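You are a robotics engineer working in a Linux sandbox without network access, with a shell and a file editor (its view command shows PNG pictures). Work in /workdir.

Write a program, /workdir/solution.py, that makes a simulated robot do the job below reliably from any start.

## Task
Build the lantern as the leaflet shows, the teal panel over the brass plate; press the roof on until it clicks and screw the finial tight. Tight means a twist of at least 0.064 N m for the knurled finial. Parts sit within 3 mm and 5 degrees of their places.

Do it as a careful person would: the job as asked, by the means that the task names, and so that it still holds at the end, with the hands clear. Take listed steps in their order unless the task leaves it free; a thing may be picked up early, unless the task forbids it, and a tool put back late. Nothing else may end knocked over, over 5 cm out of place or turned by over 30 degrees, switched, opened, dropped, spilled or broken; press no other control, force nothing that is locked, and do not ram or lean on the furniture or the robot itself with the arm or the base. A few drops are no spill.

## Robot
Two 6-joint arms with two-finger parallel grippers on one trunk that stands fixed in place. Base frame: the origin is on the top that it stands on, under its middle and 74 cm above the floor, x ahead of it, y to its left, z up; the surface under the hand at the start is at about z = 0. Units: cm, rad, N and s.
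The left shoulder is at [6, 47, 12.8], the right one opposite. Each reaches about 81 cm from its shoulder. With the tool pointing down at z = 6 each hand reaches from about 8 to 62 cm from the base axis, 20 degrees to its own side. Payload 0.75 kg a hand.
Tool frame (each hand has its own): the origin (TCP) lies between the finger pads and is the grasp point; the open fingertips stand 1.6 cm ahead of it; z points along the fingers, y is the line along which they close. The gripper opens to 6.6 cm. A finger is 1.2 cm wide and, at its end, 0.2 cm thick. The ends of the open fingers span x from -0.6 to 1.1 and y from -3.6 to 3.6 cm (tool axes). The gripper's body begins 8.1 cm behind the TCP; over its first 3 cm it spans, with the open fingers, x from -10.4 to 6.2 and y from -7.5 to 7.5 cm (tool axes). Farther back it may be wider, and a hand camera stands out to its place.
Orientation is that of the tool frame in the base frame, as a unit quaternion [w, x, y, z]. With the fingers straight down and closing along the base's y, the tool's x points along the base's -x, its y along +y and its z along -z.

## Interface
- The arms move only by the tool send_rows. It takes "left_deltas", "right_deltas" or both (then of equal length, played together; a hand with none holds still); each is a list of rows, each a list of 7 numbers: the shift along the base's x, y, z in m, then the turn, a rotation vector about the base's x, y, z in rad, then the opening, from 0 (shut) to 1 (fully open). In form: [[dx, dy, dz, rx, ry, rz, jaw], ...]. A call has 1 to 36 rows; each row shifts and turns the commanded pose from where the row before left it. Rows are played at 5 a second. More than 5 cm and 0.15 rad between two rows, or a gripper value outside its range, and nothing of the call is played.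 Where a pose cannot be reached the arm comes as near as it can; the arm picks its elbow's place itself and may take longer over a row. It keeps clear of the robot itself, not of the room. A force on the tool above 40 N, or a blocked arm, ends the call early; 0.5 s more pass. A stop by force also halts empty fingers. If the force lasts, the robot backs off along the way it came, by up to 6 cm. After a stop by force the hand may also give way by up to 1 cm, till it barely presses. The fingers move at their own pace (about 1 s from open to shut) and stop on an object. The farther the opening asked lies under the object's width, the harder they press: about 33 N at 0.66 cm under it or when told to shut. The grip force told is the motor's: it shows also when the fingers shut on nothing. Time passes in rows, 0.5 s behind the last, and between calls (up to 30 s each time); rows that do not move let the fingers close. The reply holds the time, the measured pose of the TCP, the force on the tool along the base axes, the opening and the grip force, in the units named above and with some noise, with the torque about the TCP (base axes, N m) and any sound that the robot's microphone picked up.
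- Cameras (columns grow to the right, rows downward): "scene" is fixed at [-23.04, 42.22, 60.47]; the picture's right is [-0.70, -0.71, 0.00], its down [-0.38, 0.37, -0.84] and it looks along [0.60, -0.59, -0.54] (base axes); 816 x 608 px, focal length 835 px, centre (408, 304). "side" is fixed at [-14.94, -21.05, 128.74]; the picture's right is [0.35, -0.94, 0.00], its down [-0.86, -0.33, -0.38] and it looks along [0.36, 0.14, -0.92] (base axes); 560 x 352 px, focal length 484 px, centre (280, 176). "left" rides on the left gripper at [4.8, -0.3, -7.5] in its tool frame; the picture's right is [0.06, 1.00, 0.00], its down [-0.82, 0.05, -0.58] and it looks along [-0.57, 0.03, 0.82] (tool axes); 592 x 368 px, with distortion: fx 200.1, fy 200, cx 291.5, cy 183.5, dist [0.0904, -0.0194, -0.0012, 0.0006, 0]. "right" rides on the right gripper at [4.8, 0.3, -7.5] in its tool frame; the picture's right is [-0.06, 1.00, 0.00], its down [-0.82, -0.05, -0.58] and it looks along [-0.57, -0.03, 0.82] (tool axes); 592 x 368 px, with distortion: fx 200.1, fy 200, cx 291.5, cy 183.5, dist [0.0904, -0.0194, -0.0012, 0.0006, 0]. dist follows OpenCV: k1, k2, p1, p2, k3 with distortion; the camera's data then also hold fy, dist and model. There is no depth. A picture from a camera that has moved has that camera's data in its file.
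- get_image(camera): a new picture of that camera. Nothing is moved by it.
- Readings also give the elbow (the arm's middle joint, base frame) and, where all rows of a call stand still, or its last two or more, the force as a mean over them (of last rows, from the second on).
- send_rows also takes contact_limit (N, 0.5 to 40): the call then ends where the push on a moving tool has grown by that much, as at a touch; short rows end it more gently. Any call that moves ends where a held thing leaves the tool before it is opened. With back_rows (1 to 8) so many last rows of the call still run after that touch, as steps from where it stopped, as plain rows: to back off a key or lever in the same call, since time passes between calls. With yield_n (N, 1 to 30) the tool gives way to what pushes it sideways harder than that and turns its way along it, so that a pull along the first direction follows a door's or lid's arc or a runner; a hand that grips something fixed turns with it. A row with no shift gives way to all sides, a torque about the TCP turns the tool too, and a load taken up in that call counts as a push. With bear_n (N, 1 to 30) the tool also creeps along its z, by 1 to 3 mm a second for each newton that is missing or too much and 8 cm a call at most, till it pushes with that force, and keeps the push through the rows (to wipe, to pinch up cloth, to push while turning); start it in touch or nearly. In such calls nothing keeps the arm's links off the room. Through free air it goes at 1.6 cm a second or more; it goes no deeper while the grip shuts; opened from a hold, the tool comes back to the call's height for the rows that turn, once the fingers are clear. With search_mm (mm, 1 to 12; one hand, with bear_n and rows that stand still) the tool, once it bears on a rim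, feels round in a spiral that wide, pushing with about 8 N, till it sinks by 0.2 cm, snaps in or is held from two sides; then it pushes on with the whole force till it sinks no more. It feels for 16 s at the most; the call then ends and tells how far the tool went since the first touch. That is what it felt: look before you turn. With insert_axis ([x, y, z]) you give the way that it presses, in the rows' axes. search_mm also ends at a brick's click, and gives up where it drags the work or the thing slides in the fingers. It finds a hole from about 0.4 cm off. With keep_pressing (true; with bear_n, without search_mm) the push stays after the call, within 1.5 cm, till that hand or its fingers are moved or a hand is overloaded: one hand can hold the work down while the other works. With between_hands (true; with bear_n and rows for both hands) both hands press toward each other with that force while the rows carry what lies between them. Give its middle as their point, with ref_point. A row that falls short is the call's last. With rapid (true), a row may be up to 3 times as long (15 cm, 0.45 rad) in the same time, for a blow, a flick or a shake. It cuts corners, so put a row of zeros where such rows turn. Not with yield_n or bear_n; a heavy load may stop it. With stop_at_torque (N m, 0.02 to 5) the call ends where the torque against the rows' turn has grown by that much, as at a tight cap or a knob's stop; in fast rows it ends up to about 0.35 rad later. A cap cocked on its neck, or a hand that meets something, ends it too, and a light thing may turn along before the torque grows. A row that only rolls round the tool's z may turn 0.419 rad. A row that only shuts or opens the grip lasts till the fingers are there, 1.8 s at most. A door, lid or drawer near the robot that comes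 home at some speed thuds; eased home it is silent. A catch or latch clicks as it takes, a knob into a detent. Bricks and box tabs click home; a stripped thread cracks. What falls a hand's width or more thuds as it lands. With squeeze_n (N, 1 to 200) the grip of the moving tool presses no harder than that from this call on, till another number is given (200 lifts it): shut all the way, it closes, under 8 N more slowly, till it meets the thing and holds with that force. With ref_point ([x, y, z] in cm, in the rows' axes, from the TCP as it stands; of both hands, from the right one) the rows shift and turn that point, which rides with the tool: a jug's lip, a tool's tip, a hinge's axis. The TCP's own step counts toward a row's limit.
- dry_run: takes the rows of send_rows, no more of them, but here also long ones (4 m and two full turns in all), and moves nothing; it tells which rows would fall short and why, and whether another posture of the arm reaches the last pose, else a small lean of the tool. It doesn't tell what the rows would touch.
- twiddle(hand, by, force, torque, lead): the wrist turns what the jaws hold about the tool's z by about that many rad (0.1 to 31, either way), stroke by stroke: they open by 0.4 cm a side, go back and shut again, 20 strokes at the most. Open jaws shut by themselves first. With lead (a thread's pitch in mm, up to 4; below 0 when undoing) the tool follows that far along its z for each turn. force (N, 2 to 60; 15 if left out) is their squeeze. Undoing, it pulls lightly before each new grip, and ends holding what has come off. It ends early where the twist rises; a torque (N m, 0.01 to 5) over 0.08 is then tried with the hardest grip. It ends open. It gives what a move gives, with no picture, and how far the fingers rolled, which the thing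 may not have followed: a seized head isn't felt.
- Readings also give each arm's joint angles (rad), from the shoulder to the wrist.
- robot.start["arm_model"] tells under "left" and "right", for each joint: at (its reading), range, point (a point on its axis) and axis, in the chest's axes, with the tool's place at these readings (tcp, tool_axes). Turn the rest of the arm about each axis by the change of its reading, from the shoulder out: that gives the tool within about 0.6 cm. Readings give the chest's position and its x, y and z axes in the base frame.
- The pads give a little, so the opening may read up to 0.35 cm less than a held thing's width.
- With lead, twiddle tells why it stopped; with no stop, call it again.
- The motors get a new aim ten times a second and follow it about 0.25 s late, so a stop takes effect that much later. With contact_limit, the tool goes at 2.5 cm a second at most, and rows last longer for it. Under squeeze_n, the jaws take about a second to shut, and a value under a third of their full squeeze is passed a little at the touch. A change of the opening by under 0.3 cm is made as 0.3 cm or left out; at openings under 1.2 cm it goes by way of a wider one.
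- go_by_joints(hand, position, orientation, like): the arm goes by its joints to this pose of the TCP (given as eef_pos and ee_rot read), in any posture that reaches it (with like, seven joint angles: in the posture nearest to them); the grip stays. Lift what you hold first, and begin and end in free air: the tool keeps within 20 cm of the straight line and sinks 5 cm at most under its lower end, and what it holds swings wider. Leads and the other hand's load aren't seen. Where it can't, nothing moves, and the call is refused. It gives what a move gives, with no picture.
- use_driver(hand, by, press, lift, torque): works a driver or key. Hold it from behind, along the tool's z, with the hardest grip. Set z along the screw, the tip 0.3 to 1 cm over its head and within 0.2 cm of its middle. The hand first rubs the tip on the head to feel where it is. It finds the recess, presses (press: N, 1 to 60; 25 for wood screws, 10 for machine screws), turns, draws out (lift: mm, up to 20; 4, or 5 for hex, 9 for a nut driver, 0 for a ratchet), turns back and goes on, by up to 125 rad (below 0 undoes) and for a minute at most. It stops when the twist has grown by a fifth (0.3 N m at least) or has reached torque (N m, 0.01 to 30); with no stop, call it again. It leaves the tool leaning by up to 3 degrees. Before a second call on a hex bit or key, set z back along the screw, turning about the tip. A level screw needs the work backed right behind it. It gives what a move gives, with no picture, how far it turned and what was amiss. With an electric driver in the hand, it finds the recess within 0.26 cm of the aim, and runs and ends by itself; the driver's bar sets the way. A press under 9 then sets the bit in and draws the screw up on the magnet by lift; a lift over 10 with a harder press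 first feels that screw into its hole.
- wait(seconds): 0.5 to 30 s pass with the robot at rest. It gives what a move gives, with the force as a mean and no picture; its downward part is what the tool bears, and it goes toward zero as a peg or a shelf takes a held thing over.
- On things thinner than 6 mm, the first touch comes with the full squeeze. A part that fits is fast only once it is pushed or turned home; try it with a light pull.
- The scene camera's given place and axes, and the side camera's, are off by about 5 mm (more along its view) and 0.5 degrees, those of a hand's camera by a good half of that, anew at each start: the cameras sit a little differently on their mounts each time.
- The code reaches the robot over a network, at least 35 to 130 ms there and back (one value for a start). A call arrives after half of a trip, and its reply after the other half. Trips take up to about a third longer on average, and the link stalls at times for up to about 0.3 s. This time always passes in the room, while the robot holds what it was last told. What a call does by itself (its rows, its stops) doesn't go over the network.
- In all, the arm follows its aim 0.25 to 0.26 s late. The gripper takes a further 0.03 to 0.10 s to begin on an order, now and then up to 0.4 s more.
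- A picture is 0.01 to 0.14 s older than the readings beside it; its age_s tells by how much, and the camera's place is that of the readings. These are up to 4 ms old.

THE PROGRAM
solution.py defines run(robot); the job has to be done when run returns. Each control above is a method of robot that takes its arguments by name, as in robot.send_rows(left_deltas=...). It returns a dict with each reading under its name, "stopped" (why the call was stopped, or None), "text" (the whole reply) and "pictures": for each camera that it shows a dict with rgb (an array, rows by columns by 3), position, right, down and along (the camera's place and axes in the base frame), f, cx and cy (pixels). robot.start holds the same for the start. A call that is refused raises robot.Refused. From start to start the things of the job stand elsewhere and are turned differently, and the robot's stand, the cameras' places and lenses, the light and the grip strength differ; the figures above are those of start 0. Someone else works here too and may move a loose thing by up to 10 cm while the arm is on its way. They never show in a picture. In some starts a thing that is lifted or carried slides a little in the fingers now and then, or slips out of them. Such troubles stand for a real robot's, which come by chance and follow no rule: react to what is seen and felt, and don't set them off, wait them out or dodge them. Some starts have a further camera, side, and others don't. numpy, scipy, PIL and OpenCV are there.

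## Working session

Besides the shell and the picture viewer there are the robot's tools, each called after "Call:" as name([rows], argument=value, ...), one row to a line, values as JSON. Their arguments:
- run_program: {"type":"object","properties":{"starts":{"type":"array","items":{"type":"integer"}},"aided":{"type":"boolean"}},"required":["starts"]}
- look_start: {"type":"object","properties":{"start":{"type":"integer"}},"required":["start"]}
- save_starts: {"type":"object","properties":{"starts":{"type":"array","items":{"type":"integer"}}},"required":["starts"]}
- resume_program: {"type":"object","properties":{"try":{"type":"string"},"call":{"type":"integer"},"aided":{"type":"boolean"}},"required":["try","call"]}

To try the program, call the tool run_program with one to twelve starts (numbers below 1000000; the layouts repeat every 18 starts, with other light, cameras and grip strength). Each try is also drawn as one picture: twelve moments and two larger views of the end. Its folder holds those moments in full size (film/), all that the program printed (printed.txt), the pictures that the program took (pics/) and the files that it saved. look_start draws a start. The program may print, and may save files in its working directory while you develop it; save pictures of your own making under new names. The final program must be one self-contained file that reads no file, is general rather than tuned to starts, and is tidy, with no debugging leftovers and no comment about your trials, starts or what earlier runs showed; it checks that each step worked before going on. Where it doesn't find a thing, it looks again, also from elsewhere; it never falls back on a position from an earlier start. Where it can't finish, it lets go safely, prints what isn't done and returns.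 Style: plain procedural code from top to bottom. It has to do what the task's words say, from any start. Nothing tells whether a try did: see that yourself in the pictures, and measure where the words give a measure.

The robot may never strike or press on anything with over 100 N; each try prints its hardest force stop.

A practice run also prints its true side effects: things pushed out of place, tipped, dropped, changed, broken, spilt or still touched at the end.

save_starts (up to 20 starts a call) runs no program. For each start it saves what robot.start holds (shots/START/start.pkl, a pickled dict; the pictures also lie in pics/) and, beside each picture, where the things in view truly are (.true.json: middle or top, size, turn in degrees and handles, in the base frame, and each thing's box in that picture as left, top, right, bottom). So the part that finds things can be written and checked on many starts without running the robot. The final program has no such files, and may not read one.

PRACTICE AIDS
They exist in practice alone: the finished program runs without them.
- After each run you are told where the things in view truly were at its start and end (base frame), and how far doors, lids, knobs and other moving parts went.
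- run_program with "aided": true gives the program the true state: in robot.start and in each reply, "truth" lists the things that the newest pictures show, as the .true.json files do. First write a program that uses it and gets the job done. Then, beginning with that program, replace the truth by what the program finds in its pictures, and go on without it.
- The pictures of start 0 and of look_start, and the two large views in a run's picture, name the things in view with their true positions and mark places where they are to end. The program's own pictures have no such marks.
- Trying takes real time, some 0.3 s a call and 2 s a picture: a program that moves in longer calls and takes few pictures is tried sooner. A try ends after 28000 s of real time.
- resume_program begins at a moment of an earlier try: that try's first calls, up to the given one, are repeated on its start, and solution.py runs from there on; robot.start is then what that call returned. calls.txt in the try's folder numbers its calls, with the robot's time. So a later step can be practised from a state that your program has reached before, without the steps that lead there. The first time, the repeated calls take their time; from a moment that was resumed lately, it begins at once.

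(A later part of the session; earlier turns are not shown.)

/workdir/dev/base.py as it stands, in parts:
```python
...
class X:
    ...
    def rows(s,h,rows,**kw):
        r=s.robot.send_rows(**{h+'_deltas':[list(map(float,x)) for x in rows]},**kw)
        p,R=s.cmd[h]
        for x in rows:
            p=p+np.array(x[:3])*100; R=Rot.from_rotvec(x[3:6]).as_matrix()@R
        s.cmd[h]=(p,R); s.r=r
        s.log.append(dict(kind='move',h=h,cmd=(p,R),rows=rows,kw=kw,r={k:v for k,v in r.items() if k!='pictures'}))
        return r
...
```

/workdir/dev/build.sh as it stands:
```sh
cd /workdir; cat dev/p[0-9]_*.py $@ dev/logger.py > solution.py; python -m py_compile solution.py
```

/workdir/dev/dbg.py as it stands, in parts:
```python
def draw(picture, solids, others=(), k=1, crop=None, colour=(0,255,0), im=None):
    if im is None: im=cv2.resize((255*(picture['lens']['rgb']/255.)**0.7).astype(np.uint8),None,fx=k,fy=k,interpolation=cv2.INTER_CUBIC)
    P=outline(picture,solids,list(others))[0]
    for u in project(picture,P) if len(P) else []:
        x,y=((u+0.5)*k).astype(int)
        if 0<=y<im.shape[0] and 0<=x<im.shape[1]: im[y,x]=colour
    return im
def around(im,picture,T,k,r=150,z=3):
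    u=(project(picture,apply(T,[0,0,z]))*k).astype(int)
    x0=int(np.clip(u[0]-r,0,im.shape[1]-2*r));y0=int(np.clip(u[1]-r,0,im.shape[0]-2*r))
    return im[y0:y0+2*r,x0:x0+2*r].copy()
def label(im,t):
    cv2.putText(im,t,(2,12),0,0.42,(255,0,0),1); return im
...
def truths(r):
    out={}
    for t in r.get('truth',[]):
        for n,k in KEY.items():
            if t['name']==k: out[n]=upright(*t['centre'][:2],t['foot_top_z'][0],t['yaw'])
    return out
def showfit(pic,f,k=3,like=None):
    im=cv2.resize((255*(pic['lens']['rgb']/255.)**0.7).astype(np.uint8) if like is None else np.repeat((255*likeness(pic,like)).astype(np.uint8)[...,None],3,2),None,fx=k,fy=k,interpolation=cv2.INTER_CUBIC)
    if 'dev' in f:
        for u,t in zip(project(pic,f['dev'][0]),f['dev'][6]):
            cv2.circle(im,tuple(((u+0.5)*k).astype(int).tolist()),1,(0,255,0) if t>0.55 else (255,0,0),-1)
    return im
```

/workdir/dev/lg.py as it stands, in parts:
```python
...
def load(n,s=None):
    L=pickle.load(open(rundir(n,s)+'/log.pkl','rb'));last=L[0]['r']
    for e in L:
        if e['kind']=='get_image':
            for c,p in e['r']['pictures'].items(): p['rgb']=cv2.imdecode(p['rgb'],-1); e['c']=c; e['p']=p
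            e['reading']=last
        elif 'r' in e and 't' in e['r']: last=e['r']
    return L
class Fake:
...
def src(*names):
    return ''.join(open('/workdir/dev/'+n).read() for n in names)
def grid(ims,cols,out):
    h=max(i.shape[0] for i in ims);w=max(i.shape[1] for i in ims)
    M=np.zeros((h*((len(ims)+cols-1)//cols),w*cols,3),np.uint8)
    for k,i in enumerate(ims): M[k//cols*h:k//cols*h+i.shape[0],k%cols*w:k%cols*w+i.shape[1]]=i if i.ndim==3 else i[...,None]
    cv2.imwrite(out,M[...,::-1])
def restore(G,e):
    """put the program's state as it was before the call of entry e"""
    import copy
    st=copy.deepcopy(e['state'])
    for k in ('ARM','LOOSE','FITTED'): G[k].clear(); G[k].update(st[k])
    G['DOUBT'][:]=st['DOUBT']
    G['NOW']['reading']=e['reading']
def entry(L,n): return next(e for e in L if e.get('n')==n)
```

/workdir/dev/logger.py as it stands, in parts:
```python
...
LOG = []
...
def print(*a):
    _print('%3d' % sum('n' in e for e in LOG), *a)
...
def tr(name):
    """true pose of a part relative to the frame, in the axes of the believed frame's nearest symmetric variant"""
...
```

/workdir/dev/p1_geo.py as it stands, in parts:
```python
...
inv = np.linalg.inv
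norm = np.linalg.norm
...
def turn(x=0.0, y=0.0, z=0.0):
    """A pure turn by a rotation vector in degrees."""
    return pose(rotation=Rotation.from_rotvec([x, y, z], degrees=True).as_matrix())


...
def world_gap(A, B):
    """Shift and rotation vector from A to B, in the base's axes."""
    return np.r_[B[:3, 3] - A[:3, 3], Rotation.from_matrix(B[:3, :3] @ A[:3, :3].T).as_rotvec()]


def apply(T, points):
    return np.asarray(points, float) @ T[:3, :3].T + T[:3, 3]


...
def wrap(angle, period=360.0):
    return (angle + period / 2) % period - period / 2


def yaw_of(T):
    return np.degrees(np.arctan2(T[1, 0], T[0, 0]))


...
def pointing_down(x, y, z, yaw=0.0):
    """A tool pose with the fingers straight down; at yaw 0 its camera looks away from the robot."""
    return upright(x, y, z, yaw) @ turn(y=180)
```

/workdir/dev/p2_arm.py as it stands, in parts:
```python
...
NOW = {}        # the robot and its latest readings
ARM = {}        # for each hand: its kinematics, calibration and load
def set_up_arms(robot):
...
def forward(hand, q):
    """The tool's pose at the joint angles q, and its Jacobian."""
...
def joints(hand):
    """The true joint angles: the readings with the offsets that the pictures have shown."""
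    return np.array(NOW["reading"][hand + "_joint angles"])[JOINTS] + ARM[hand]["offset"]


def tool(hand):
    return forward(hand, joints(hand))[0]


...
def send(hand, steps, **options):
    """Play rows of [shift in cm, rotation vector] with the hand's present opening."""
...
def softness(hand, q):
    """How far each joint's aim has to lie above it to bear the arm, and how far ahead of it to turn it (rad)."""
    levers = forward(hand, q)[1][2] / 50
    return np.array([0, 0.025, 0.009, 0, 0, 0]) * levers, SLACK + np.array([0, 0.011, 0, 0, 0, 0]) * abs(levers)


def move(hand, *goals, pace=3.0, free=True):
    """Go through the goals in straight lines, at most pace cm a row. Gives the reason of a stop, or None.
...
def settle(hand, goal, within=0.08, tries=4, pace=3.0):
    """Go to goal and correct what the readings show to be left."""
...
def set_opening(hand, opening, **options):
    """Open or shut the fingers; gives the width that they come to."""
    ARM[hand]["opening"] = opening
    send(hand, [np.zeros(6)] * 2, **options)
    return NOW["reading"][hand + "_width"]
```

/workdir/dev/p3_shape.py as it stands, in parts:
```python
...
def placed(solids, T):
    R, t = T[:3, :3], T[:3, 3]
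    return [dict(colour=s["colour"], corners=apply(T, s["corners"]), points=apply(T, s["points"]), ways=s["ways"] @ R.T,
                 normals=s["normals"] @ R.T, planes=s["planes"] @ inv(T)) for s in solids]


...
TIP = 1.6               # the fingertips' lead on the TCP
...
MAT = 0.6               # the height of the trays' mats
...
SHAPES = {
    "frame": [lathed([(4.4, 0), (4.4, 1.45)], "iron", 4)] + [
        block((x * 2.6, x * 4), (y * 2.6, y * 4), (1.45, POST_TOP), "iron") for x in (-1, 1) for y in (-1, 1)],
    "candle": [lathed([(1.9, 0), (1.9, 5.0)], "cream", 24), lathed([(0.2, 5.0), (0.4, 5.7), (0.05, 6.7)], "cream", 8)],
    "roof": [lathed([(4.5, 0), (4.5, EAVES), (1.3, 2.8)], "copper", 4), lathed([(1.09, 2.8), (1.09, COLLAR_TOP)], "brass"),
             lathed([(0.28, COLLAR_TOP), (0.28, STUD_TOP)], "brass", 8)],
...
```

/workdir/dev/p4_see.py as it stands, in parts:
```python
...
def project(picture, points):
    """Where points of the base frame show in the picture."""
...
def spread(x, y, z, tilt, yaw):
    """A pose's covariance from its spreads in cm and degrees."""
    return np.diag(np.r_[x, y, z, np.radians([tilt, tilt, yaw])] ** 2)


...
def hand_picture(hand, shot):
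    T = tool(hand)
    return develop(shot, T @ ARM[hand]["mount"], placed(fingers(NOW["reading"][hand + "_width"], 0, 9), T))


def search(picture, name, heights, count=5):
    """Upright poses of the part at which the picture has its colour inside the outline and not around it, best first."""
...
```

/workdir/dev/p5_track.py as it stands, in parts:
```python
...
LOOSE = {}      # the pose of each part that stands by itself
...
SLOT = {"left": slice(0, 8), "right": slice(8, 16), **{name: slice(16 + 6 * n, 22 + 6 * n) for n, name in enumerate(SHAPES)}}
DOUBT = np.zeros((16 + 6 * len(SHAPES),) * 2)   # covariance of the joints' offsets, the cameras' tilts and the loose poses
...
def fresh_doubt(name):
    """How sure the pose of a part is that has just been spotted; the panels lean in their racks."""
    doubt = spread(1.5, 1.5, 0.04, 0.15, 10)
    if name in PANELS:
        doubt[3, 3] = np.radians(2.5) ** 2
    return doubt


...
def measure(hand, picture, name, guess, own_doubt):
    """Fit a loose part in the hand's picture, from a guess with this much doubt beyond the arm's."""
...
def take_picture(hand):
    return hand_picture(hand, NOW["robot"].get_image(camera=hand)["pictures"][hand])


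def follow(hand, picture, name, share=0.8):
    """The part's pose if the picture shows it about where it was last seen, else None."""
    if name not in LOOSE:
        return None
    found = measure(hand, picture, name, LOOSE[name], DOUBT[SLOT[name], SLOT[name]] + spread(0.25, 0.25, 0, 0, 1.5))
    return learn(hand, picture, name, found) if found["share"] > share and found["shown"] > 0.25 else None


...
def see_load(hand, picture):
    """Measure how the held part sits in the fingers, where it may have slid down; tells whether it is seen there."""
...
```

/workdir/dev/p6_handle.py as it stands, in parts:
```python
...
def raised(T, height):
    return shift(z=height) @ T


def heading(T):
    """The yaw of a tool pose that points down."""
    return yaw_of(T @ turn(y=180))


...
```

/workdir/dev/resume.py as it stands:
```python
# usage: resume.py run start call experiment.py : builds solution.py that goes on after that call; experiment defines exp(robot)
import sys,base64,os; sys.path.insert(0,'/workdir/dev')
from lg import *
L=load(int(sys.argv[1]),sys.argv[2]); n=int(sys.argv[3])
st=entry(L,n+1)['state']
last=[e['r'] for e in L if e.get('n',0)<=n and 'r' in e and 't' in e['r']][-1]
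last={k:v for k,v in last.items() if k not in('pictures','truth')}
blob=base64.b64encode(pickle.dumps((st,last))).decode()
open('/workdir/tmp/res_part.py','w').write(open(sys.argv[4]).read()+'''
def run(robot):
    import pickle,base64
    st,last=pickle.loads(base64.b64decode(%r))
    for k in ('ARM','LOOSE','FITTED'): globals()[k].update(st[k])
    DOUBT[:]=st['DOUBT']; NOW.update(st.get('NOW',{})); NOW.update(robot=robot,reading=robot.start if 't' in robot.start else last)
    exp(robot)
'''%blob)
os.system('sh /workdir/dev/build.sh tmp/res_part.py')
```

View /workdir/tmp/a.png

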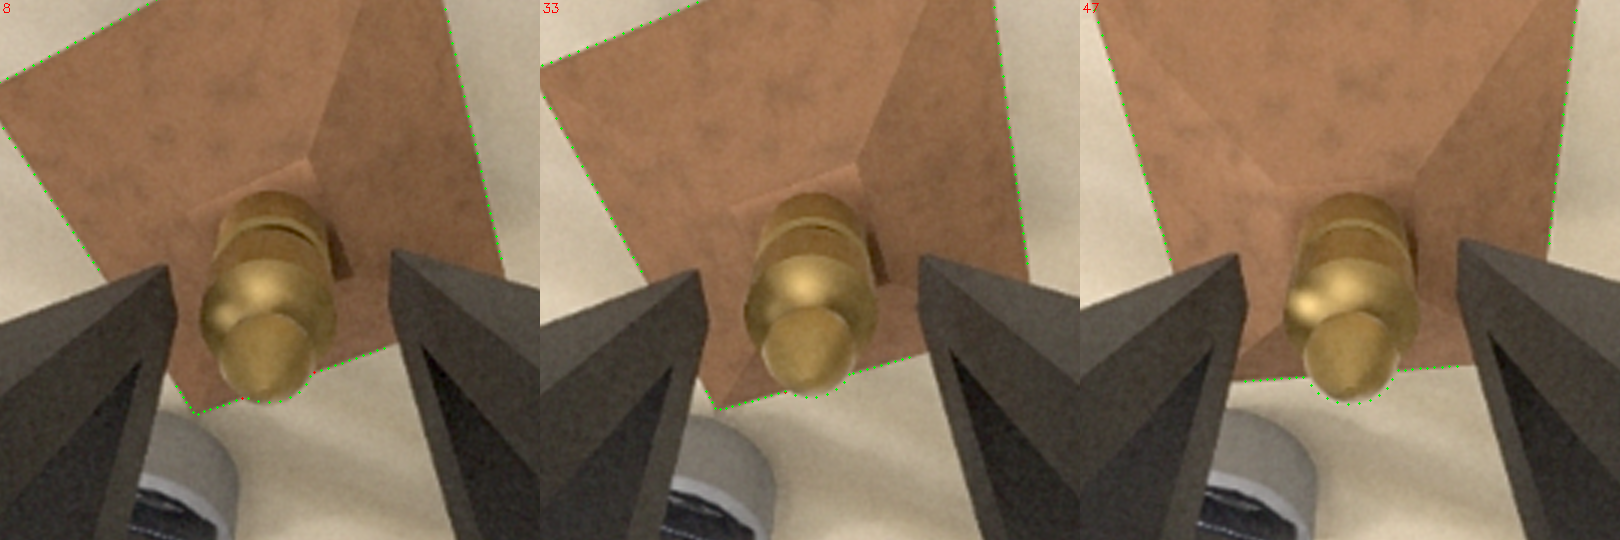

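```bash
cd /workdir
tail -4 runs/019_start3/calls.txt
cat > tmp/exp.py <<'E'
def st(tag, hand='right'):
    take_picture(hand)
    r = NOW["reading"]
    T={t['name']:t for t in LOG[-1]['r']['truth']}
    print(tag, 'tool', (inv(LOOSE["frame"]) @ tool(hand))[:3, 3].round(2), 'F', r[hand + "_contact_force"], 'M', r[hand + "_moment"][2], 'w', r[hand + "_width"], 'q6', r[hand + "_joint angles"][6], tr('finial'), wrap(T['knurled finial']['yaw']-T['lantern frame']['yaw']))
def roll(hand, angle, rate, **options):
    arm = ARM[hand]
    q = joints(hand)
    axis = forward(hand, q - arm["offset"] + softness(hand, q)[0] + arm["lag"])[0][:3, 2]
    n = int(abs(angle) / rate) + 1
    return send(hand, [np.r_[0, 0, 0, axis * angle / n]] * n + [np.zeros(6)] * 3, **options)
def exp(robot):
    hand = 'right'
    settle(hand, pointing_down(19.22, 1.87, 14.2 + TIP, heading(tool(hand))))
    st('start')
    set_opening(hand, 0)
    for i in range(5):
        roll(hand, 0.4, 0.1, bear_n=4)
        st('4N')
    for i in range(3):
        roll(hand, 0.4, 0.1, bear_n=10)
        st('10N')
    for i in range(3):
        roll(hand, 0.4, 0.1, bear_n=18)
        st('18N')
E
python dev/resume.py 19 3 46 tmp/exp.py
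```

```text
278 406.6 s send_rows
279 406.7 s get_image
280 408.4 s send_rows
281 408.5 s get_image
```

Call:
resume_program(try="019_start3", call=280, aided=true)

```text
start 3: the program ran to its end; ended at 441 s after 28 calls; force stops 0; side effects: lan finial is still touched; picture: runs/020_start3/film.png
truly, at the start (base frame, cm): lantern frame middle [32.4, 1.4, 4.8], turned 88.0 degrees; teal lantern panel middle [37.1, 24.1, 4.5], turned -92.0 degrees; pink lantern panel middle [26.8, 24.5, 4.5], turned -92.0 degrees; brown lantern panel middle [41.8, 23.9, 4.5], turned -92.0 degrees; gold lantern panel middle [31.8, 24.3, 4.5], turned -92.0 degrees; battery candle middle [30.0, -17.1, 3.9], turned -91.0 degrees; lantern roof middle [39.9, -24.3, 3.2], turned -91.0 degrees; knurled finial middle [29.3, -26.1, 2.1], turned -91.0 degrees; panel tray middle [34.5, 24.2, 0.9], turned -92.0 degrees; lantern tray middle [35.4, -23.2, 0.6], turned -91.0 degrees; fretwork lantern leaflet middle [61.1, 14.3, 13.3], turned -91.0 degrees; pink t-shirt middle [31.5, 60.7, 2.2], its own corners (two of the hem, then the upper outer ends) [[33.8, 55.6, 0.3], [30.9, 61.1, 0.2], [37.7, 63.9, 0.1], [20.0, 56.3, 0.2]], the middle of its top edge [28.0, 65.2, 0.2], 22% lying open
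truly, at the end (base frame, cm): lantern frame middle [19.5, 1.9, 4.8], turned 27.0 degrees; pink lantern panel middle [22.6, 3.5, 5.6], turned -63.0 degrees; brown lantern panel middle [18.0, 5.1, 5.6], turned 27.0 degrees; lantern roof middle [19.5, 2.0, 11.6], turned -63.0 degrees; knurled finial middle [19.5, 2.0, 15.2], turned -158.0 degrees; panel tray middle [34.5, 24.2, 0.9], turned -92.0 degrees; lantern tray middle [35.4, -23.2, 0.6], turned -91.0 degrees; pink t-shirt middle [31.5, 60.7, 2.2], its own corners (two of the hem, then the upper outer ends) [[33.8, 55.6, 0.3], [30.9, 61.1, 0.2], [37.7, 63.9, 0.1], [20.0, 56.3, 0.2]], the middle of its top edge [28.0, 65.2, 0.2], 22% lying open; fretwork lantern leaflet middle [61.1, 14.3, 13.3], turned -91.0 degrees
  5 start tool [ 0.   -0.05 15.82] F [-1.7, -9.4, -4.4] M 0.0 w 3.55 q6 -2.396 T(0.05 0.09) z13.7 y-34 t0 F[19.6, 1.6] 31 t0 56.0
  8 4N tool [ 0.03  0.06 15.85] F [2.2, 9.5, 13.5] M 0.01 w 2.04 q6 -2.004 T(0.00 0.00) z13.7 y36 t0 F[19.6, 1.7] 29 t0 36.0
 10 4N tool [ 0.05  0.03 15.85] F [-0.2, 2.1, 4.4] M 0.04 w 2.04 q6 -1.602 T(0.00 0.00) z13.7 y13 t0 F[19.6, 1.7] 29 t0 13.0
 12 4N tool [ 0.04  0.07 15.85] F [2.1, 8.5, 15.1] M 0.01 w 2.04 q6 -1.204 T(0.00 0.00) z13.6 y-10 t0 F[19.6, 1.7] 29 t0 -10.0
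 14 4N tool [ 0.04  0.04 15.89] F [-1.8, -5.8, 0.5] M 0.05 w 2.04 q6 -0.805 T(0.00 0.00) z13.6 y-33 t0 F[19.6, 1.7] 29 t0 -33.0
 16 4N tool [ 0.04  0.08 15.84] F [0.0, -0.9, 3.0] M 0.02 w 2.04 q6 -0.41 T(0.05 0.09) z13.6 y35 t0 F[19.6, 1.7] 29 t0 -55.0
 18 10N tool [-0.01  0.11 15.77] F [2.2, 7.7, 18.4] M 0.05 w 2.04 q6 -0.01 T(-0.00 0.00) z13.6 y13 t0 F[19.6, 1.8] 28 t0 -77.0
 20 10N tool [ 0.03  0.1  15.71] F [-1.6, -5.7, 10.9] M 0.04 w 2.06 q6 0.382 T(0.05 0.09) z13.6 y-9 t0 F[19.6, 1.8] 28 t0 -99.0
 22 10N tool [ 0.01  0.14 15.77] F [-0.5, 0.4, 15.2] M 0.0 w 2.04 q6 0.775 T(0.05 0.09) z13.6 y-31 t0 F[19.5, 1.8] 27 t0 -121.0
 24 18N tool [ 0.02  0.17 15.56] F [0.5, 2.3, 24.4] M 0.07 w 2.04 q6 1.168 T(0.00 0.00) z13.6 y38 t0 F[19.5, 1.9] 27 t0 -142.0
 26 18N tool [ 0.08  0.25 15.43] F [-0.4, -4.2, 19.6] M 0.05 w 2.04 q6 1.553 T(0.05 0.09) z13.6 y17 t0 F[19.5, 1.9] 27 t0 -163.0
 28 18N tool [ 0.09  0.36 15.02] F [0.3, -0.8, 21.4] M 0.04 w 1.97 q6 1.95 T(0.05 0.09) z13.6 y-5 t0 F[19.5, 1.9] 27 t0 175.0
 28 real 30 s, cpu 2 s
```

```bash
cd /workdir; cat > tmp/exp.py <<'E'
def st(tag, hand='right'):
    take_picture(hand)
    r = NOW["reading"]
    T={t['name']:t for t in LOG[-1]['r']['truth']}
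    print(tag, 'tool', (inv(LOOSE["frame"]) @ tool(hand))[:3, 3].round(2), 'F', r[hand + "_contact_force"], 'M', r[hand + "_moment"][2], 'w', r[hand + "_width"], 'q6', r[hand + "_joint angles"][6], tr('finial'), wrap(T['knurled finial']['yaw']-T['lantern frame']['yaw']))
def roll(hand, angle, rate, **options):
    arm = ARM[hand]
    q = joints(hand)
    axis = forward(hand, q - arm["offset"] + softness(hand, q)[0] + arm["lag"])[0][:3, 2]
    n = int(abs(angle) / rate) + 1
    return send(hand, [np.r_[0, 0, 0, axis * angle / n]] * n + [np.zeros(6)] * 3, **options)
def exp(robot):
    hand = 'right'
    for i in range(7):
        set_opening(hand, 3.6)
        move(hand, raised(tool(hand), 1.5))
        roll(hand, -2.4 - NOW["reading"][hand + "_joint angles"][6], 0.4)
        for k in range(4):
            picture = take_picture(hand)
            old = LOOSE["frame"]
            for a in (0, -8, -16, -24, -32, -40, 40, 32, 24, 16, 8):
                LOOSE["frame"] = old @ turn(z=a)
                frame = follow(hand, picture, "frame", 0.65)
                if frame is not None: break
            goal = pointing_down(*frame[:2, 3], frame[2, 3] + 14.1 - 0.07 * i + TIP, heading(tool(hand)))
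            e = world_gap(tool(hand), goal)
            if norm(e[:2]) < 0.15 and abs(e[2]) < 0.2: break
            move(hand, goal)
        set_opening(hand, 0)
        s = roll(hand, 4.8, 0.2, bear_n=7, stop_at_torque=0.1)
        st('roll')
        if s: break
E
python dev/resume.py 20 3 27 tmp/exp.py; tail -2 runs/020_start3/calls.txt
```

```text
307 441.2 s send_rows
308 441.2 s get_image
```

Call:
resume_program(try="020_start3", call=307, aided=true)

```text
start 3: the program ran to its end; ended at 447 s after 4 calls; force stops 0; side effects: lan roof is still touched; picture: runs/021_start3/film.png
truly, at the start (base frame, cm): lantern frame middle [32.4, 1.4, 4.8], turned 88.0 degrees; teal lantern panel middle [37.1, 24.1, 4.5], turned -92.0 degrees; pink lantern panel middle [26.8, 24.5, 4.5], turned -92.0 degrees; brown lantern panel middle [41.8, 23.9, 4.5], turned -92.0 degrees; gold lantern panel middle [31.8, 24.3, 4.5], turned -92.0 degrees; battery candle middle [30.0, -17.1, 3.9], turned -91.0 degrees; lantern roof middle [39.9, -24.3, 3.2], turned -91.0 degrees; knurled finial middle [29.3, -26.1, 2.1], turned -91.0 degrees; panel tray middle [34.5, 24.2, 0.9], turned -92.0 degrees; lantern tray middle [35.4, -23.2, 0.6], turned -91.0 degrees; fretwork lantern leaflet middle [61.1, 14.3, 13.3], turned -91.0 degrees; pink t-shirt middle [31.5, 60.7, 2.2], its own corners (two of the hem, then the upper outer ends) [[33.8, 55.6, 0.3], [30.9, 61.1, 0.2], [37.7, 63.9, 0.1], [20.0, 56.3, 0.2]], the middle of its top edge [28.0, 65.2, 0.2], 22% lying open
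truly, at the end (base frame, cm): lantern frame middle [20.4, 2.2, 5.4], turned 29.0 degrees; brown lantern panel middle [18.8, 5.3, 6.1], turned 29.0 degrees; lantern roof middle [21.4, 2.8, 12.1], turned -61.0 degrees; knurled finial middle [22.0, 3.1, 15.6], turned -156.0 degrees; panel tray middle [34.5, 24.2, 0.9], turned -92.0 degrees; lantern tray middle [35.4, -23.2, 0.6], turned -91.0 degrees; pink t-shirt middle [31.5, 60.7, 2.2], its own corners (two of the hem, then the upper outer ends) [[33.8, 55.6, 0.3], [30.9, 61.1, 0.2], [37.7, 63.9, 0.1], [20.0, 56.3, 0.2]], the middle of its top edge [28.0, 65.2, 0.2], 22% lying open; fretwork lantern leaflet middle [61.1, 14.3, 13.3], turned -91.0 degrees
Traceback (most recent call last):
  File "solution.py", line 1037, in run
    _run(_Logged(robot))
    ~~~~^^^^^^^^^^^^^^^^
  File "solution.py", line 1002, in run
    exp(robot)
    ~~~^^^^^^^
  File "solution.py", line 988, in exp
    goal = pointing_down(*frame[:2, 3], frame[2, 3] + 14.1 - 0.07 * i + TIP, heading(tool(hand)))
                          ~~~~~^^^^^^^
TypeError: 'NoneType' object is not subscriptable
  4 real 6 s, cpu 3 s
```

```bash
cd /workdir
python - <<'E'
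import sys; sys.path.insert(0,'dev')
from lg import *
for n,s,a,b in ((20,3,21,28),(21,3,0,4),(14,3,172,181)):
  for e in load(n,s):
    if e['kind']=='send_rows' and a<=e['n']<=b:
        r=e['r']; rows=np.array(e['args']['right_deltas']); print(n,e['n'],r['right_eef_pos'],r['right_contact_force'],r['right_width'],100*rows[:,:3].sum(0),{k:v for k,v in e['args'].items() if 'deltas' not in k}, r['t'])
E
```

```text
20 21 [19.19, 2.5, 15.89] [-0.5, 0.4, 15.2] 2.04 [0. 0. 0.] {'bear_n': 10} 434.2
20 23 [19.19, 2.56, 15.79] [0.5, 2.3, 24.4] 2.04 [0. 0. 0.] {'bear_n': 18} 436.5
20 25 [19.18, 2.64, 15.59] [-0.4, -4.2, 19.6] 2.04 [0. 0. 0.] {'bear_n': 18} 438.9
20 27 [19.14, 2.74, 15.21] [0.3, -0.8, 21.4] 1.97 [0. 0. 0.] {'bear_n': 18} 441.2
21 1 [19.16, 2.72, 13.3] [0.2, 1.3, 5.5] 3.58 [0. 0. 0.] {} 442.4
21 2 [19.2, 2.68, 14.34] [1.1, 2.4, 4.0] 3.55 [ 0.07 -0.04  1.52] {} 443.8
21 3 [18.72, 2.82, 14.33] [-5.3, -9.2, 0.1] 3.55 [0. 0. 0.] {} 447.1
14 172 [19.31, 2.28, 13.72] [0.7, 2.6, 3.1] 2.09 [ 0.07  0.15 -0.99] {} 257.9
14 174 [19.52, 2.57, 13.71] [1.3, 3.7, 23.2] 2.09 [0. 0. 0.] {'bear_n': 20} 260.7
14 176 [19.56, 2.58, 13.67] [-2.1, -1.5, 27.4] 2.09 [0. 0. 0.] {'bear_n': 26} 263.4
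14 178 [18.69, 2.87, 13.61] [-3.0, 1.1, 25.7] 3.96 [0. 0. 0.] {} 264.7
14 179 [19.35, 2.42, 16.04] [-4.1, -14.8, -4.8] 3.98 [-0.04 -0.15  4.82] {} 266.5
14 181 [20.71, -21.38, 22.94] [2.3, 4.6, 2.2] 3.98 [  1.01 -23.96   7.1 ] {} 269.7
```

```bash
cd /workdir
python - <<'E'
s=open('/workdir/tmp/exp.py').read()
s=s.replace("""    for i in range(7):
        set_opening(hand, 3.6)
        move(hand, raised(tool(hand), 1.5))
""","""    force = 18
    for i in range(7):
        send(hand, [np.r_[0, 0, 0.2 + 0.04 * force, 0, 0, 0]] * 2)
        force = 7
        set_opening(hand, 3.6)
        z = tool(hand)[2, 3]
""").replace("""        for k in range(4):""","""        print('   eased', round(z, 2), tool(hand)[2, 3].round(2))
        for k in range(4):""")
open('/workdir/tmp/exp.py','w').write(s)
E
python dev/resume.py 20 3 27 tmp/exp.py
```

```text
(no output)
```

Call:
resume_program(try="020_start3", call=307, aided=true)

```text
start 3: the program ran to its end; ended at 503 s after 41 calls; force stops 0; side effects: none; picture: runs/022_start3/film.png
truly, at the start (base frame, cm): lantern frame middle [32.4, 1.4, 4.8], turned 88.0 degrees; teal lantern panel middle [37.1, 24.1, 4.5], turned -92.0 degrees; pink lantern panel middle [26.8, 24.5, 4.5], turned -92.0 degrees; brown lantern panel middle [41.8, 23.9, 4.5], turned -92.0 degrees; gold lantern panel middle [31.8, 24.3, 4.5], turned -92.0 degrees; battery candle middle [30.0, -17.1, 3.9], turned -91.0 degrees; lantern roof middle [39.9, -24.3, 3.2], turned -91.0 degrees; knurled finial middle [29.3, -26.1, 2.1], turned -91.0 degrees; panel tray middle [34.5, 24.2, 0.9], turned -92.0 degrees; lantern tray middle [35.4, -23.2, 0.6], turned -91.0 degrees; fretwork lantern leaflet middle [61.1, 14.3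, 13.3], turned -91.0 degrees; pink t-shirt middle [31.5, 60.7, 2.2], its own corners (two of the hem, then the upper outer ends) [[33.8, 55.6, 0.3], [30.9, 61.1, 0.2], [37.7, 63.9, 0.1], [20.0, 56.3, 0.2]], the middle of its top edge [28.0, 65.2, 0.2], 22% lying open
truly, at the end (base frame, cm): lantern frame middle [18.9, 2.1, 4.8], turned 9.0 degrees; brown lantern panel middle [18.4, 5.5, 5.6], turned 9.0 degrees; lantern roof middle [18.9, 2.1, 11.6], turned -81.0 degrees; knurled finial middle [18.9, 2.1, 14.9], turned 98.0 degrees; panel tray middle [34.5, 24.2, 0.9], turned -92.0 degrees; lantern tray middle [35.4, -23.2, 0.6], turned -91.0 degrees; pink t-shirt middle [31.5, 60.7, 2.2], its own corners (two of the hem, then the upper outer ends) [[33.8, 55.6, 0.3], [30.9, 61.1, 0.2], [37.7, 63.9, 0.1], [20.0, 56.3, 0.2]], the middle of its top edge [28.0, 65.2, 0.2], 22% lying open; fretwork lantern leaflet middle [61.1, 14.3, 13.3], turned -91.0 degrees
  3    eased 14.82 14.23
 13 roll tool [ 0.07 -0.05 15.54] F [-0.5, -4.6, 6.3] M 0.04 w 2.11 q6 2.45 T(0.00 0.00) z13.5 y-11 t0 F[19.5, 1.9] 28 t0 -101.0
 16    eased 15.56 15.24
 22 roll tool [-0.15  0.2  15.37] F [1.3, 6.7, 19.7] M 0.06 w 2.06 q6 2.396 T(0.02 0.10) z13.4 y-2 t0 F[19.3, 1.9] 13 t0 -2.0
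 25    eased 15.08 14.24
 35 roll tool [-0.29  0.43 15.5 ] F [-0.5, 6.3, 12.9] M 0.04 w 2.04 q6 2.396 T(0.00 0.00) z13.4 y1 t0 F[19.0, 2.3] 7 t0 91.0
 38    eased 15.57 15.57
Traceback (most recent call last):
  File "solution.py", line 1041, in run
    _run(_Logged(robot))
    ~~~~^^^^^^^^^^^^^^^^
  File "solution.py", line 1006, in run
    exp(robot)
    ~~~^^^^^^^
  File "solution.py", line 992, in exp
    goal = pointing_down(*frame[:2, 3], frame[2, 3] + 14.1 - 0.07 * i + TIP, heading(tool(hand)))
                          ~~~~~^^^^^^^
TypeError: 'NoneType' object is not subscriptable
 41 real 49 s, cpu 7 s
```

```bash
cd /workdir; cat > tmp/g5.py <<'E'
import sys; sys.path.insert(0,'dev')
from lg import *
exec(src('p1_geo.py','p2_arm.py','p3_shape.py','p4_see.py','p5_track.py','dbg.py'))
L0=load(14,3); set_up_arms(Fake(L0[0]['r']))
ims=[]
for r,k in ((19,-1),(22,-3),(22,-1)):
    L=load(r,3); n=[e["n"] for e in L if e["kind"]=="get_image"][k]
    e=entry(L,n); restore(globals(),e); h=e['c']
    pic=hand_picture(h,e['p']); T=truths(e['r'])['frame']
    G=LOOSE['frame']@turn(z=wrap(yaw_of(T)-yaw_of(LOOSE['frame']),90))
    f=measure(h,pic,'frame',G,DOUBT[SLOT['frame'],SLOT['frame']]+spread(.25,.25,0,0,1.5))
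    print(n,round(f['share'],2),round(f['shown'],2),f['pose'][:3,3],yaw_of(f['pose']),LOOSE['frame'][:3,3],yaw_of(LOOSE['frame']),tool(h)[:3,3])
    ims.append(label(showfit(pic,f,2)[:500,340:840],str(n)))
grid(ims,3,'tmp/a.png')
E
python tmp/g5.py
```

```text
47 0.78 0.77 [19.22  1.89  0.02] 30.319657459372685 [19.22  1.84 -0.  ] 30.350311814897093 [19.42  1.95 15.77]
35 0.89 0.69 [18.57  2.53  0.03] 6.468034083947165 [18.93  2.2  -0.  ] 12.032857569993075 [18.59  2.55 15.5 ]
41 0.65 0.79 [18.54  2.34 -0.02] 8.535313987982407 [18.54  2.36 -0.  ] 8.552172291552706 [18.81  2.53 15.15]
```

View /workdir/tmp/a.png

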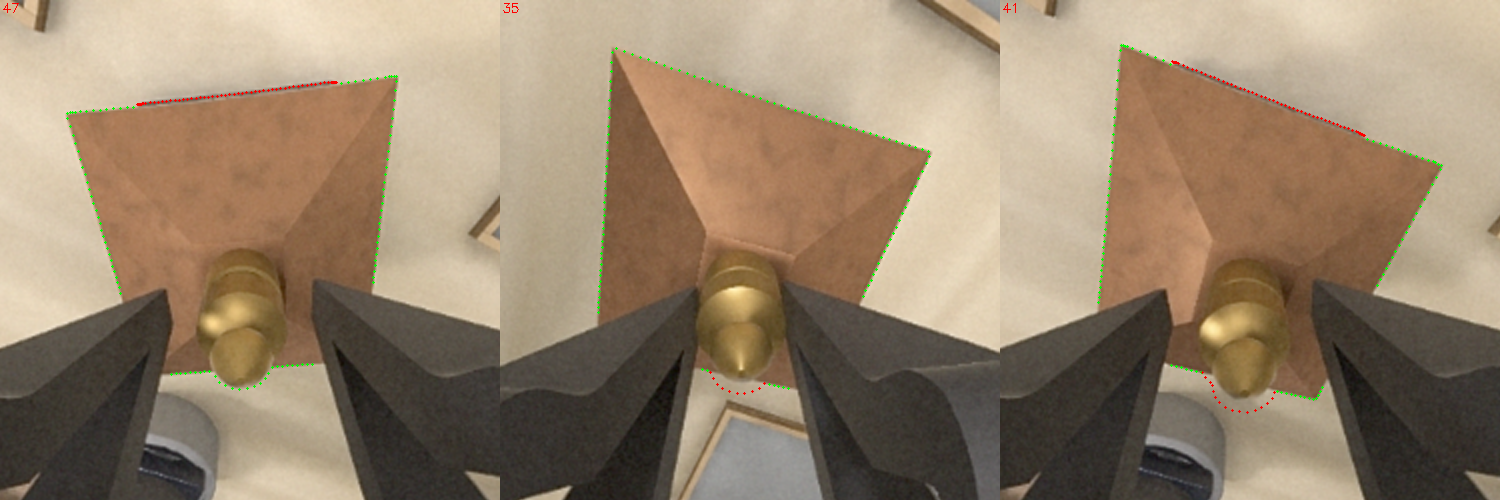

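```bash
cd /workdir
python - <<'E'
import sys; sys.path.insert(0,'dev')
from lg import *
exec(src('p1_geo.py','p2_arm.py','p3_shape.py','p4_see.py','p5_track.py','dbg.py'))
L=load(14,3); set_up_arms(Fake(L[0]['r'])); ims=[]
for e in L:
    if e['kind']=='get_image' and 180<e['n']<219:
        restore(globals(),e); h=e['c']; pic=hand_picture(h,e['p']); T=truths(e['r']).get('finial')
        out=''
        if T is not None:
            G=search(pic,'finial',[MAT]); fs=[measure(h,pic,'finial',g,fresh_doubt('finial')) for g in G]
            out=[(f['pose'][:2,3].round(1).tolist(),round(f['share'],2),round(f['shown'],2)) for f in fs[:2]]
            if fs and len(ims)<8: ims.append(label(around(showfit(pic,fs[0],5),pic,fs[0]['pose'],5,150,1.5),str(e['n'])))
        print(e['n'],e['where'][-3:-1],h,tool(h)[:3,3].round(0),None if T is None else T[:2,3],out)
grid(ims,4,'tmp/a.png')
E
```

```text
182 ['find', 'look_around'] right [ 20. -22.  23.] [ 29.3 -26.1] [([28.7, -26.1], np.float64(0.82), np.float64(1.0))]
184 ['take', 'line_up'] right [ 29. -26.   7.] [ 29.3 -26.1] [([28.8, -26.1], np.float64(0.7), np.float64(1.0))]
186 ['find', 'look_around'] right [ 33. -22.  24.] [ 29.3 -26.1] [([28.7, -26.1], np.float64(1.0), np.float64(1.0))]
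188 ['take', 'line_up'] right [ 29. -26.   7.] [ 29.3 -26.1] [([28.8, -26.1], np.float64(0.73), np.float64(1.0)), ([27.5, -26.6], np.float64(0.07), np.float64(1.0))]
190 ['take', 'line_up'] right [ 29. -26.   6.] [ 29.3 -26.1] [([28.8, -26.1], np.float64(0.7), np.float64(1.0))]
192 ['take', 'line_up'] right [ 29. -26.   7.] [ 29.3 -26.1] [([28.8, -26.1], np.float64(0.73), np.float64(1.0))]
194 ['take', 'line_up'] right [ 29. -26.   6.] [ 29.3 -26.1] [([28.8, -26.1], np.float64(0.71), np.float64(1.0)), ([27.6, -26.6], np.float64(0.07), np.float64(1.0))]
196 ['find', 'look_around'] right [ 33. -22.  24.] [ 29.3 -26.1] [([28.7, -26.1], np.float64(1.0), np.float64(1.0))]
198 ['take', 'line_up'] right [ 29. -26.   7.] [ 29.3 -26.1] [([28.8, -26.1], np.float64(0.72), np.float64(1.0))]
200 ['take', 'line_up'] right [ 29. -26.   7.] [ 29.3 -26.1] [([28.9, -26.1], np.float64(0.72), np.float64(1.0))]
202 ['take', 'line_up'] right [ 29. -26.   6.] [ 29.3 -26.1] [([28.8, -26.1], np.float64(0.73), np.float64(1.0))]
204 ['take', 'line_up'] right [ 29. -26.   6.] [ 29.3 -26.1] [([28.8, -26.1], np.float64(0.7), np.float64(1.0))]
206 ['find', 'look_around'] right [ 33. -22.  24.] [ 29.3 -26.1] [([28.8, -26.1], np.float64(1.0), np.float64(1.0))]
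208 ['take', 'line_up'] right [ 29. -26.   7.] [ 29.3 -26.1] [([29.0, -26.1], np.float64(0.6), np.float64(1.0))]
210 ['take', 'line_up'] right [ 29. -26.   6.] [ 29.3 -26.1] [([29.1, -26.1], np.float64(0.49), np.float64(1.0))]
212 ['take', 'line_up'] right [ 29. -26.   6.] [ 29.3 -26.1] [([28.8, -26.1], np.float64(0.72), np.float64(1.0))]
214 ['take', 'line_up'] right [ 29. -26.   6.] [ 29.3 -26.1] [([28.8, -26.1], np.float64(0.75), np.float64(1.0)), ([27.4, -26.5], np.float64(0.05), np.float64(1.0))]
216 ['take', 'line_up'] right [ 29. -26.   6.] [ 29.3 -26.1] [([28.8, -26.0], np.float64(0.75), np.float64(1.0)), ([27.6, -26.6], np.float64(0.08), np.float64(1.0))]
```

View /workdir/tmp/a.png

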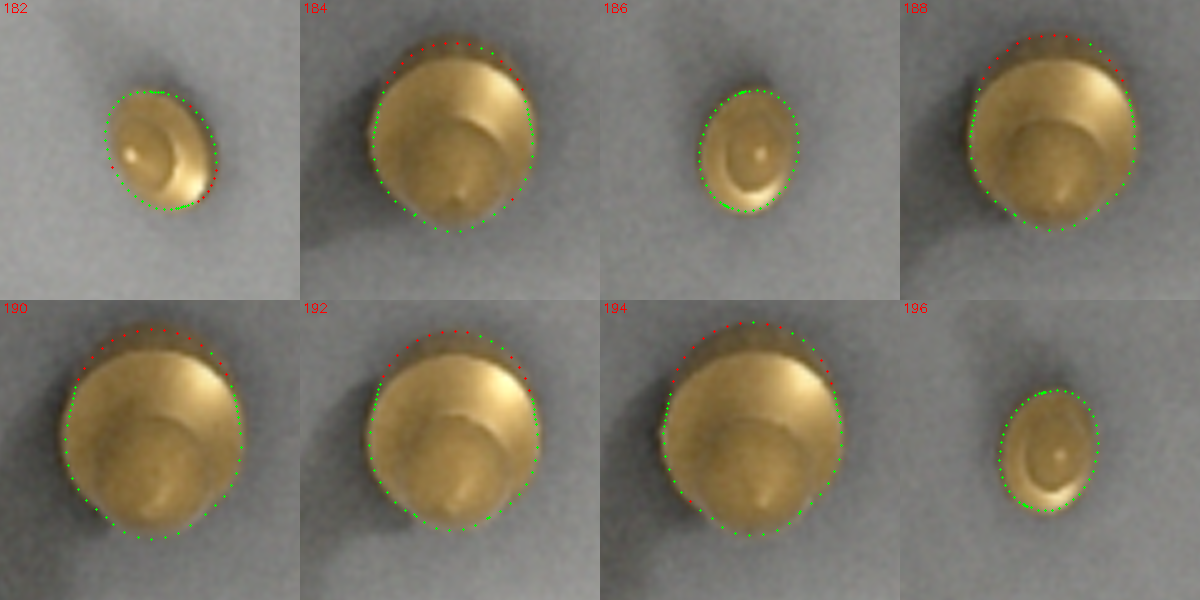

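```bash
cd /workdir; cat > tmp/g6.py <<'E'
# last hover picture of each panel: zoom on the near bottom end
import sys; sys.path.insert(0,'dev')
from lg import *
exec(src('p1_geo.py','p2_arm.py','p3_shape.py','p4_see.py','p5_track.py','dbg.py'))
ims=[]
for a in sys.argv[1:]:
    L=load(*map(int,a.split(':'))); set_up_arms(Fake(L[0]['r'])); last={}
    for e in L:
        if e['kind']=='get_image' and 'hover' in e['where'] and 'fit_panel' in e['where']: last[e['state']['ARM'][e['c']]['load']]=e
    for name,e in last.items():
        restore(globals(),e); h=e['c']; pic=hand_picture(h,e['p']); see_load(h,pic)
        k=7; T=tool(h)@ARM[h]['grip']; near=np.sign(ARM[h]['grip'][0,0])
        im=draw(pic,placed(SHAPES[name],T),[],k,colour=(0,0,255))
        u=(project(pic,apply(T,[near*2.95,0,0]))*k).astype(int)
        ims.append(label(im[max(0,u[1]-110):u[1]+390,u[0]-75:u[0]+75].copy(),'%s %d %s'%(a,e['n'],name)))
grid(ims,10,'tmp/a.png')
E
python tmp/g6.py 14:1 14:3 12:7
```

```text
Traceback (most recent call last):
  File "/workdir/tmp/g6.py", line 11, in <module>
    restore(globals(),e); h=e['c']; pic=hand_picture(h,e['p']); see_load(h,pic)
                                                                ~~~~~~~~^^^^^^^
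  File "<string>", line 604, in see_load
KeyError: 'gripped'
```

View /workdir/tmp/a.png

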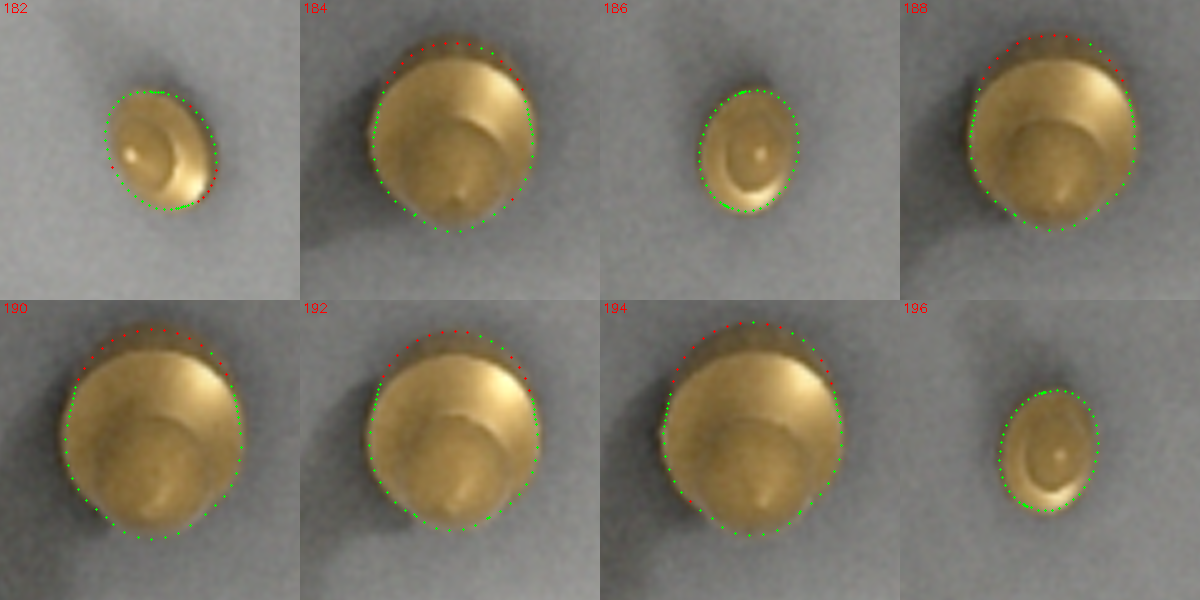

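```bash
cd /workdir; sed -i "s/restore(globals(),e); h=e\['c'\]; pic/restore(globals(),e); h=e['c']; ARM[h].setdefault('gripped',ARM[h]['grip']); pic/" tmp/g6.py; python tmp/g6.py 14:1 14:3 12:7 && echo ok
```

```text
ok
```

View /workdir/tmp/a.png

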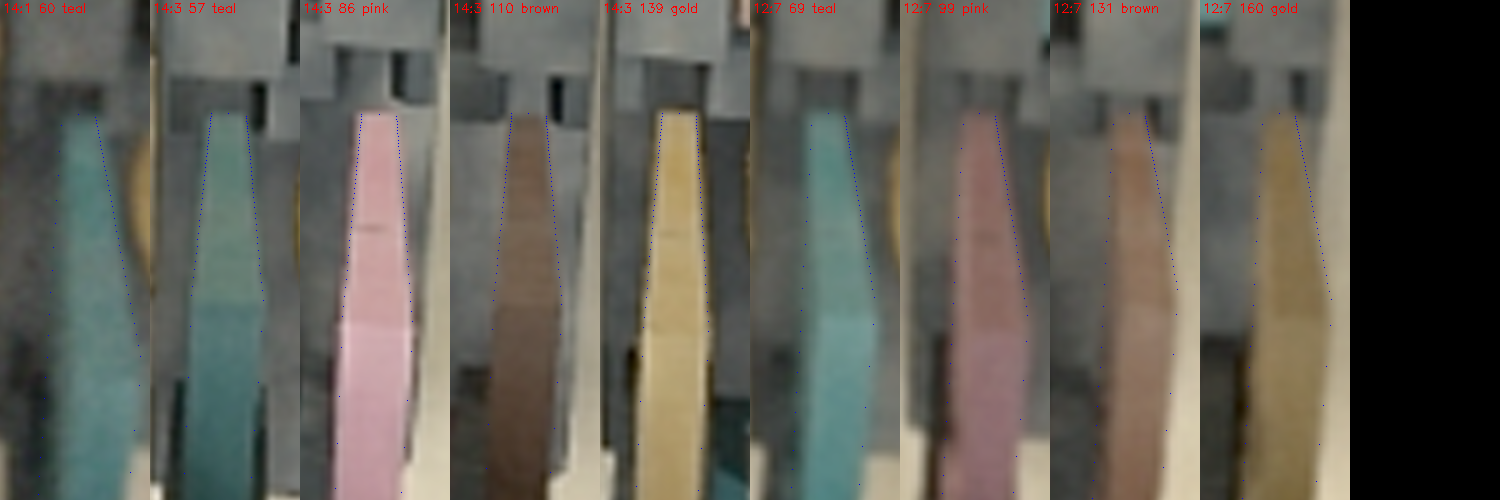

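```bash
cd /workdir; for r in 14:3 14:1 12:7; do echo $r; python tmp/h4.py $r 2>/dev/null | head -6 | sed -n 1,6p; done
```

```text
14:3
0  sameL n6 0.0+-1.9 | sameR n8 0.2+-2.4 | revL n6 -0.8+-2.3 | revR n11 0.2+-1.6 | still n7 dq rms 0.8
1  sameL n12 -0.4+-7.2 | sameR n14 1.0+-3.9 | revL n3 -2.7+-1.4 | revR n9 -2.2+-3.9 | still n0 dq rms nan
2  sameL n4 4.5+-2.0 | sameR n12 -0.3+-4.8 | revL n11 2.3+-4.0 | revR n11 2.4+-4.0 | still n0 dq rms nan
3  sameL n9 -1.4+-2.6 | sameR n9 -2.7+-1.7 | revL n4 -1.6+-0.7 | revR n13 2.1+-2.5 | still n3 dq rms 1.2
4  sameL n7 4.4+-2.8 | sameR n8 -0.9+-3.3 | revL n8 0.5+-2.9 | revR n15 -0.9+-2.9 | still n0 dq rms nan
5  sameL n7 -0.4+-4.1 | sameR n13 -0.3+-3.1 | revL n6 1.4+-2.3 | revR n9 2.6+-4.7 | still n3 dq rms 3.9
14:1
0  sameL n0 nan+-nan | sameR n4 -0.5+-3.0 | revL n2 1.5+-0.7 | revR n1 -1.5+-0.0 | still n3 dq rms 0.0
1  sameL n4 -0.8+-1.6 | sameR n3 6.1+-1.9 | revL n1 -4.0+-0.0 | revR n1 0.2+-0.0 | still n1 dq rms 0.0
2  sameL n2 -1.8+-4.5 | sameR n2 2.2+-6.1 | revL n3 -3.6+-0.7 | revR n2 6.1+-2.3 | still n1 dq rms 0.0
3  sameL n2 -0.7+-0.8 | sameR n0 nan+-nan | revL n2 1.4+-2.4 | revR n5 0.1+-3.2 | still n1 dq rms 0.0
4  sameL n3 -0.0+-2.6 | sameR n2 -3.2+-0.4 | revL n2 -2.0+-2.3 | revR n2 -1.2+-0.7 | still n1 dq rms 0.0
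5  sameL n0 nan+-nan | sameR n2 0.6+-1.0 | revL n5 0.7+-3.2 | revR n2 -2.2+-2.5 | still n1 dq rms 3.0
12:7
0  sameL n10 1.0+-1.0 | sameR n2 0.4+-0.5 | revL n10 -0.3+-1.8 | revR n4 -0.6+-0.8 | still n6 dq rms 0.4
1  sameL n16 -0.9+-3.4 | sameR n7 -0.5+-1.7 | revL n5 -2.8+-1.8 | revR n3 0.9+-2.2 | still n1 dq rms 0.0
2  sameL n8 -0.6+-3.1 | sameR n6 2.6+-2.4 | revL n14 1.0+-3.2 | revR n4 2.3+-4.6 | still n0 dq rms nan
3  sameL n9 1.3+-1.7 | sameR n3 -1.1+-1.5 | revL n11 0.7+-2.6 | revR n7 -0.1+-2.8 | still n2 dq rms 0.7
4  sameL n9 0.3+-2.8 | sameR n5 0.5+-3.3 | revL n13 2.2+-3.5 | revR n5 -1.5+-3.5 | still n0 dq rms nan
5  sameL n8 2.6+-4.2 | sameR n5 1.0+-2.3 | revL n13 -0.3+-2.2 | revR n5 0.7+-2.1 | still n1 dq rms 0.0
```

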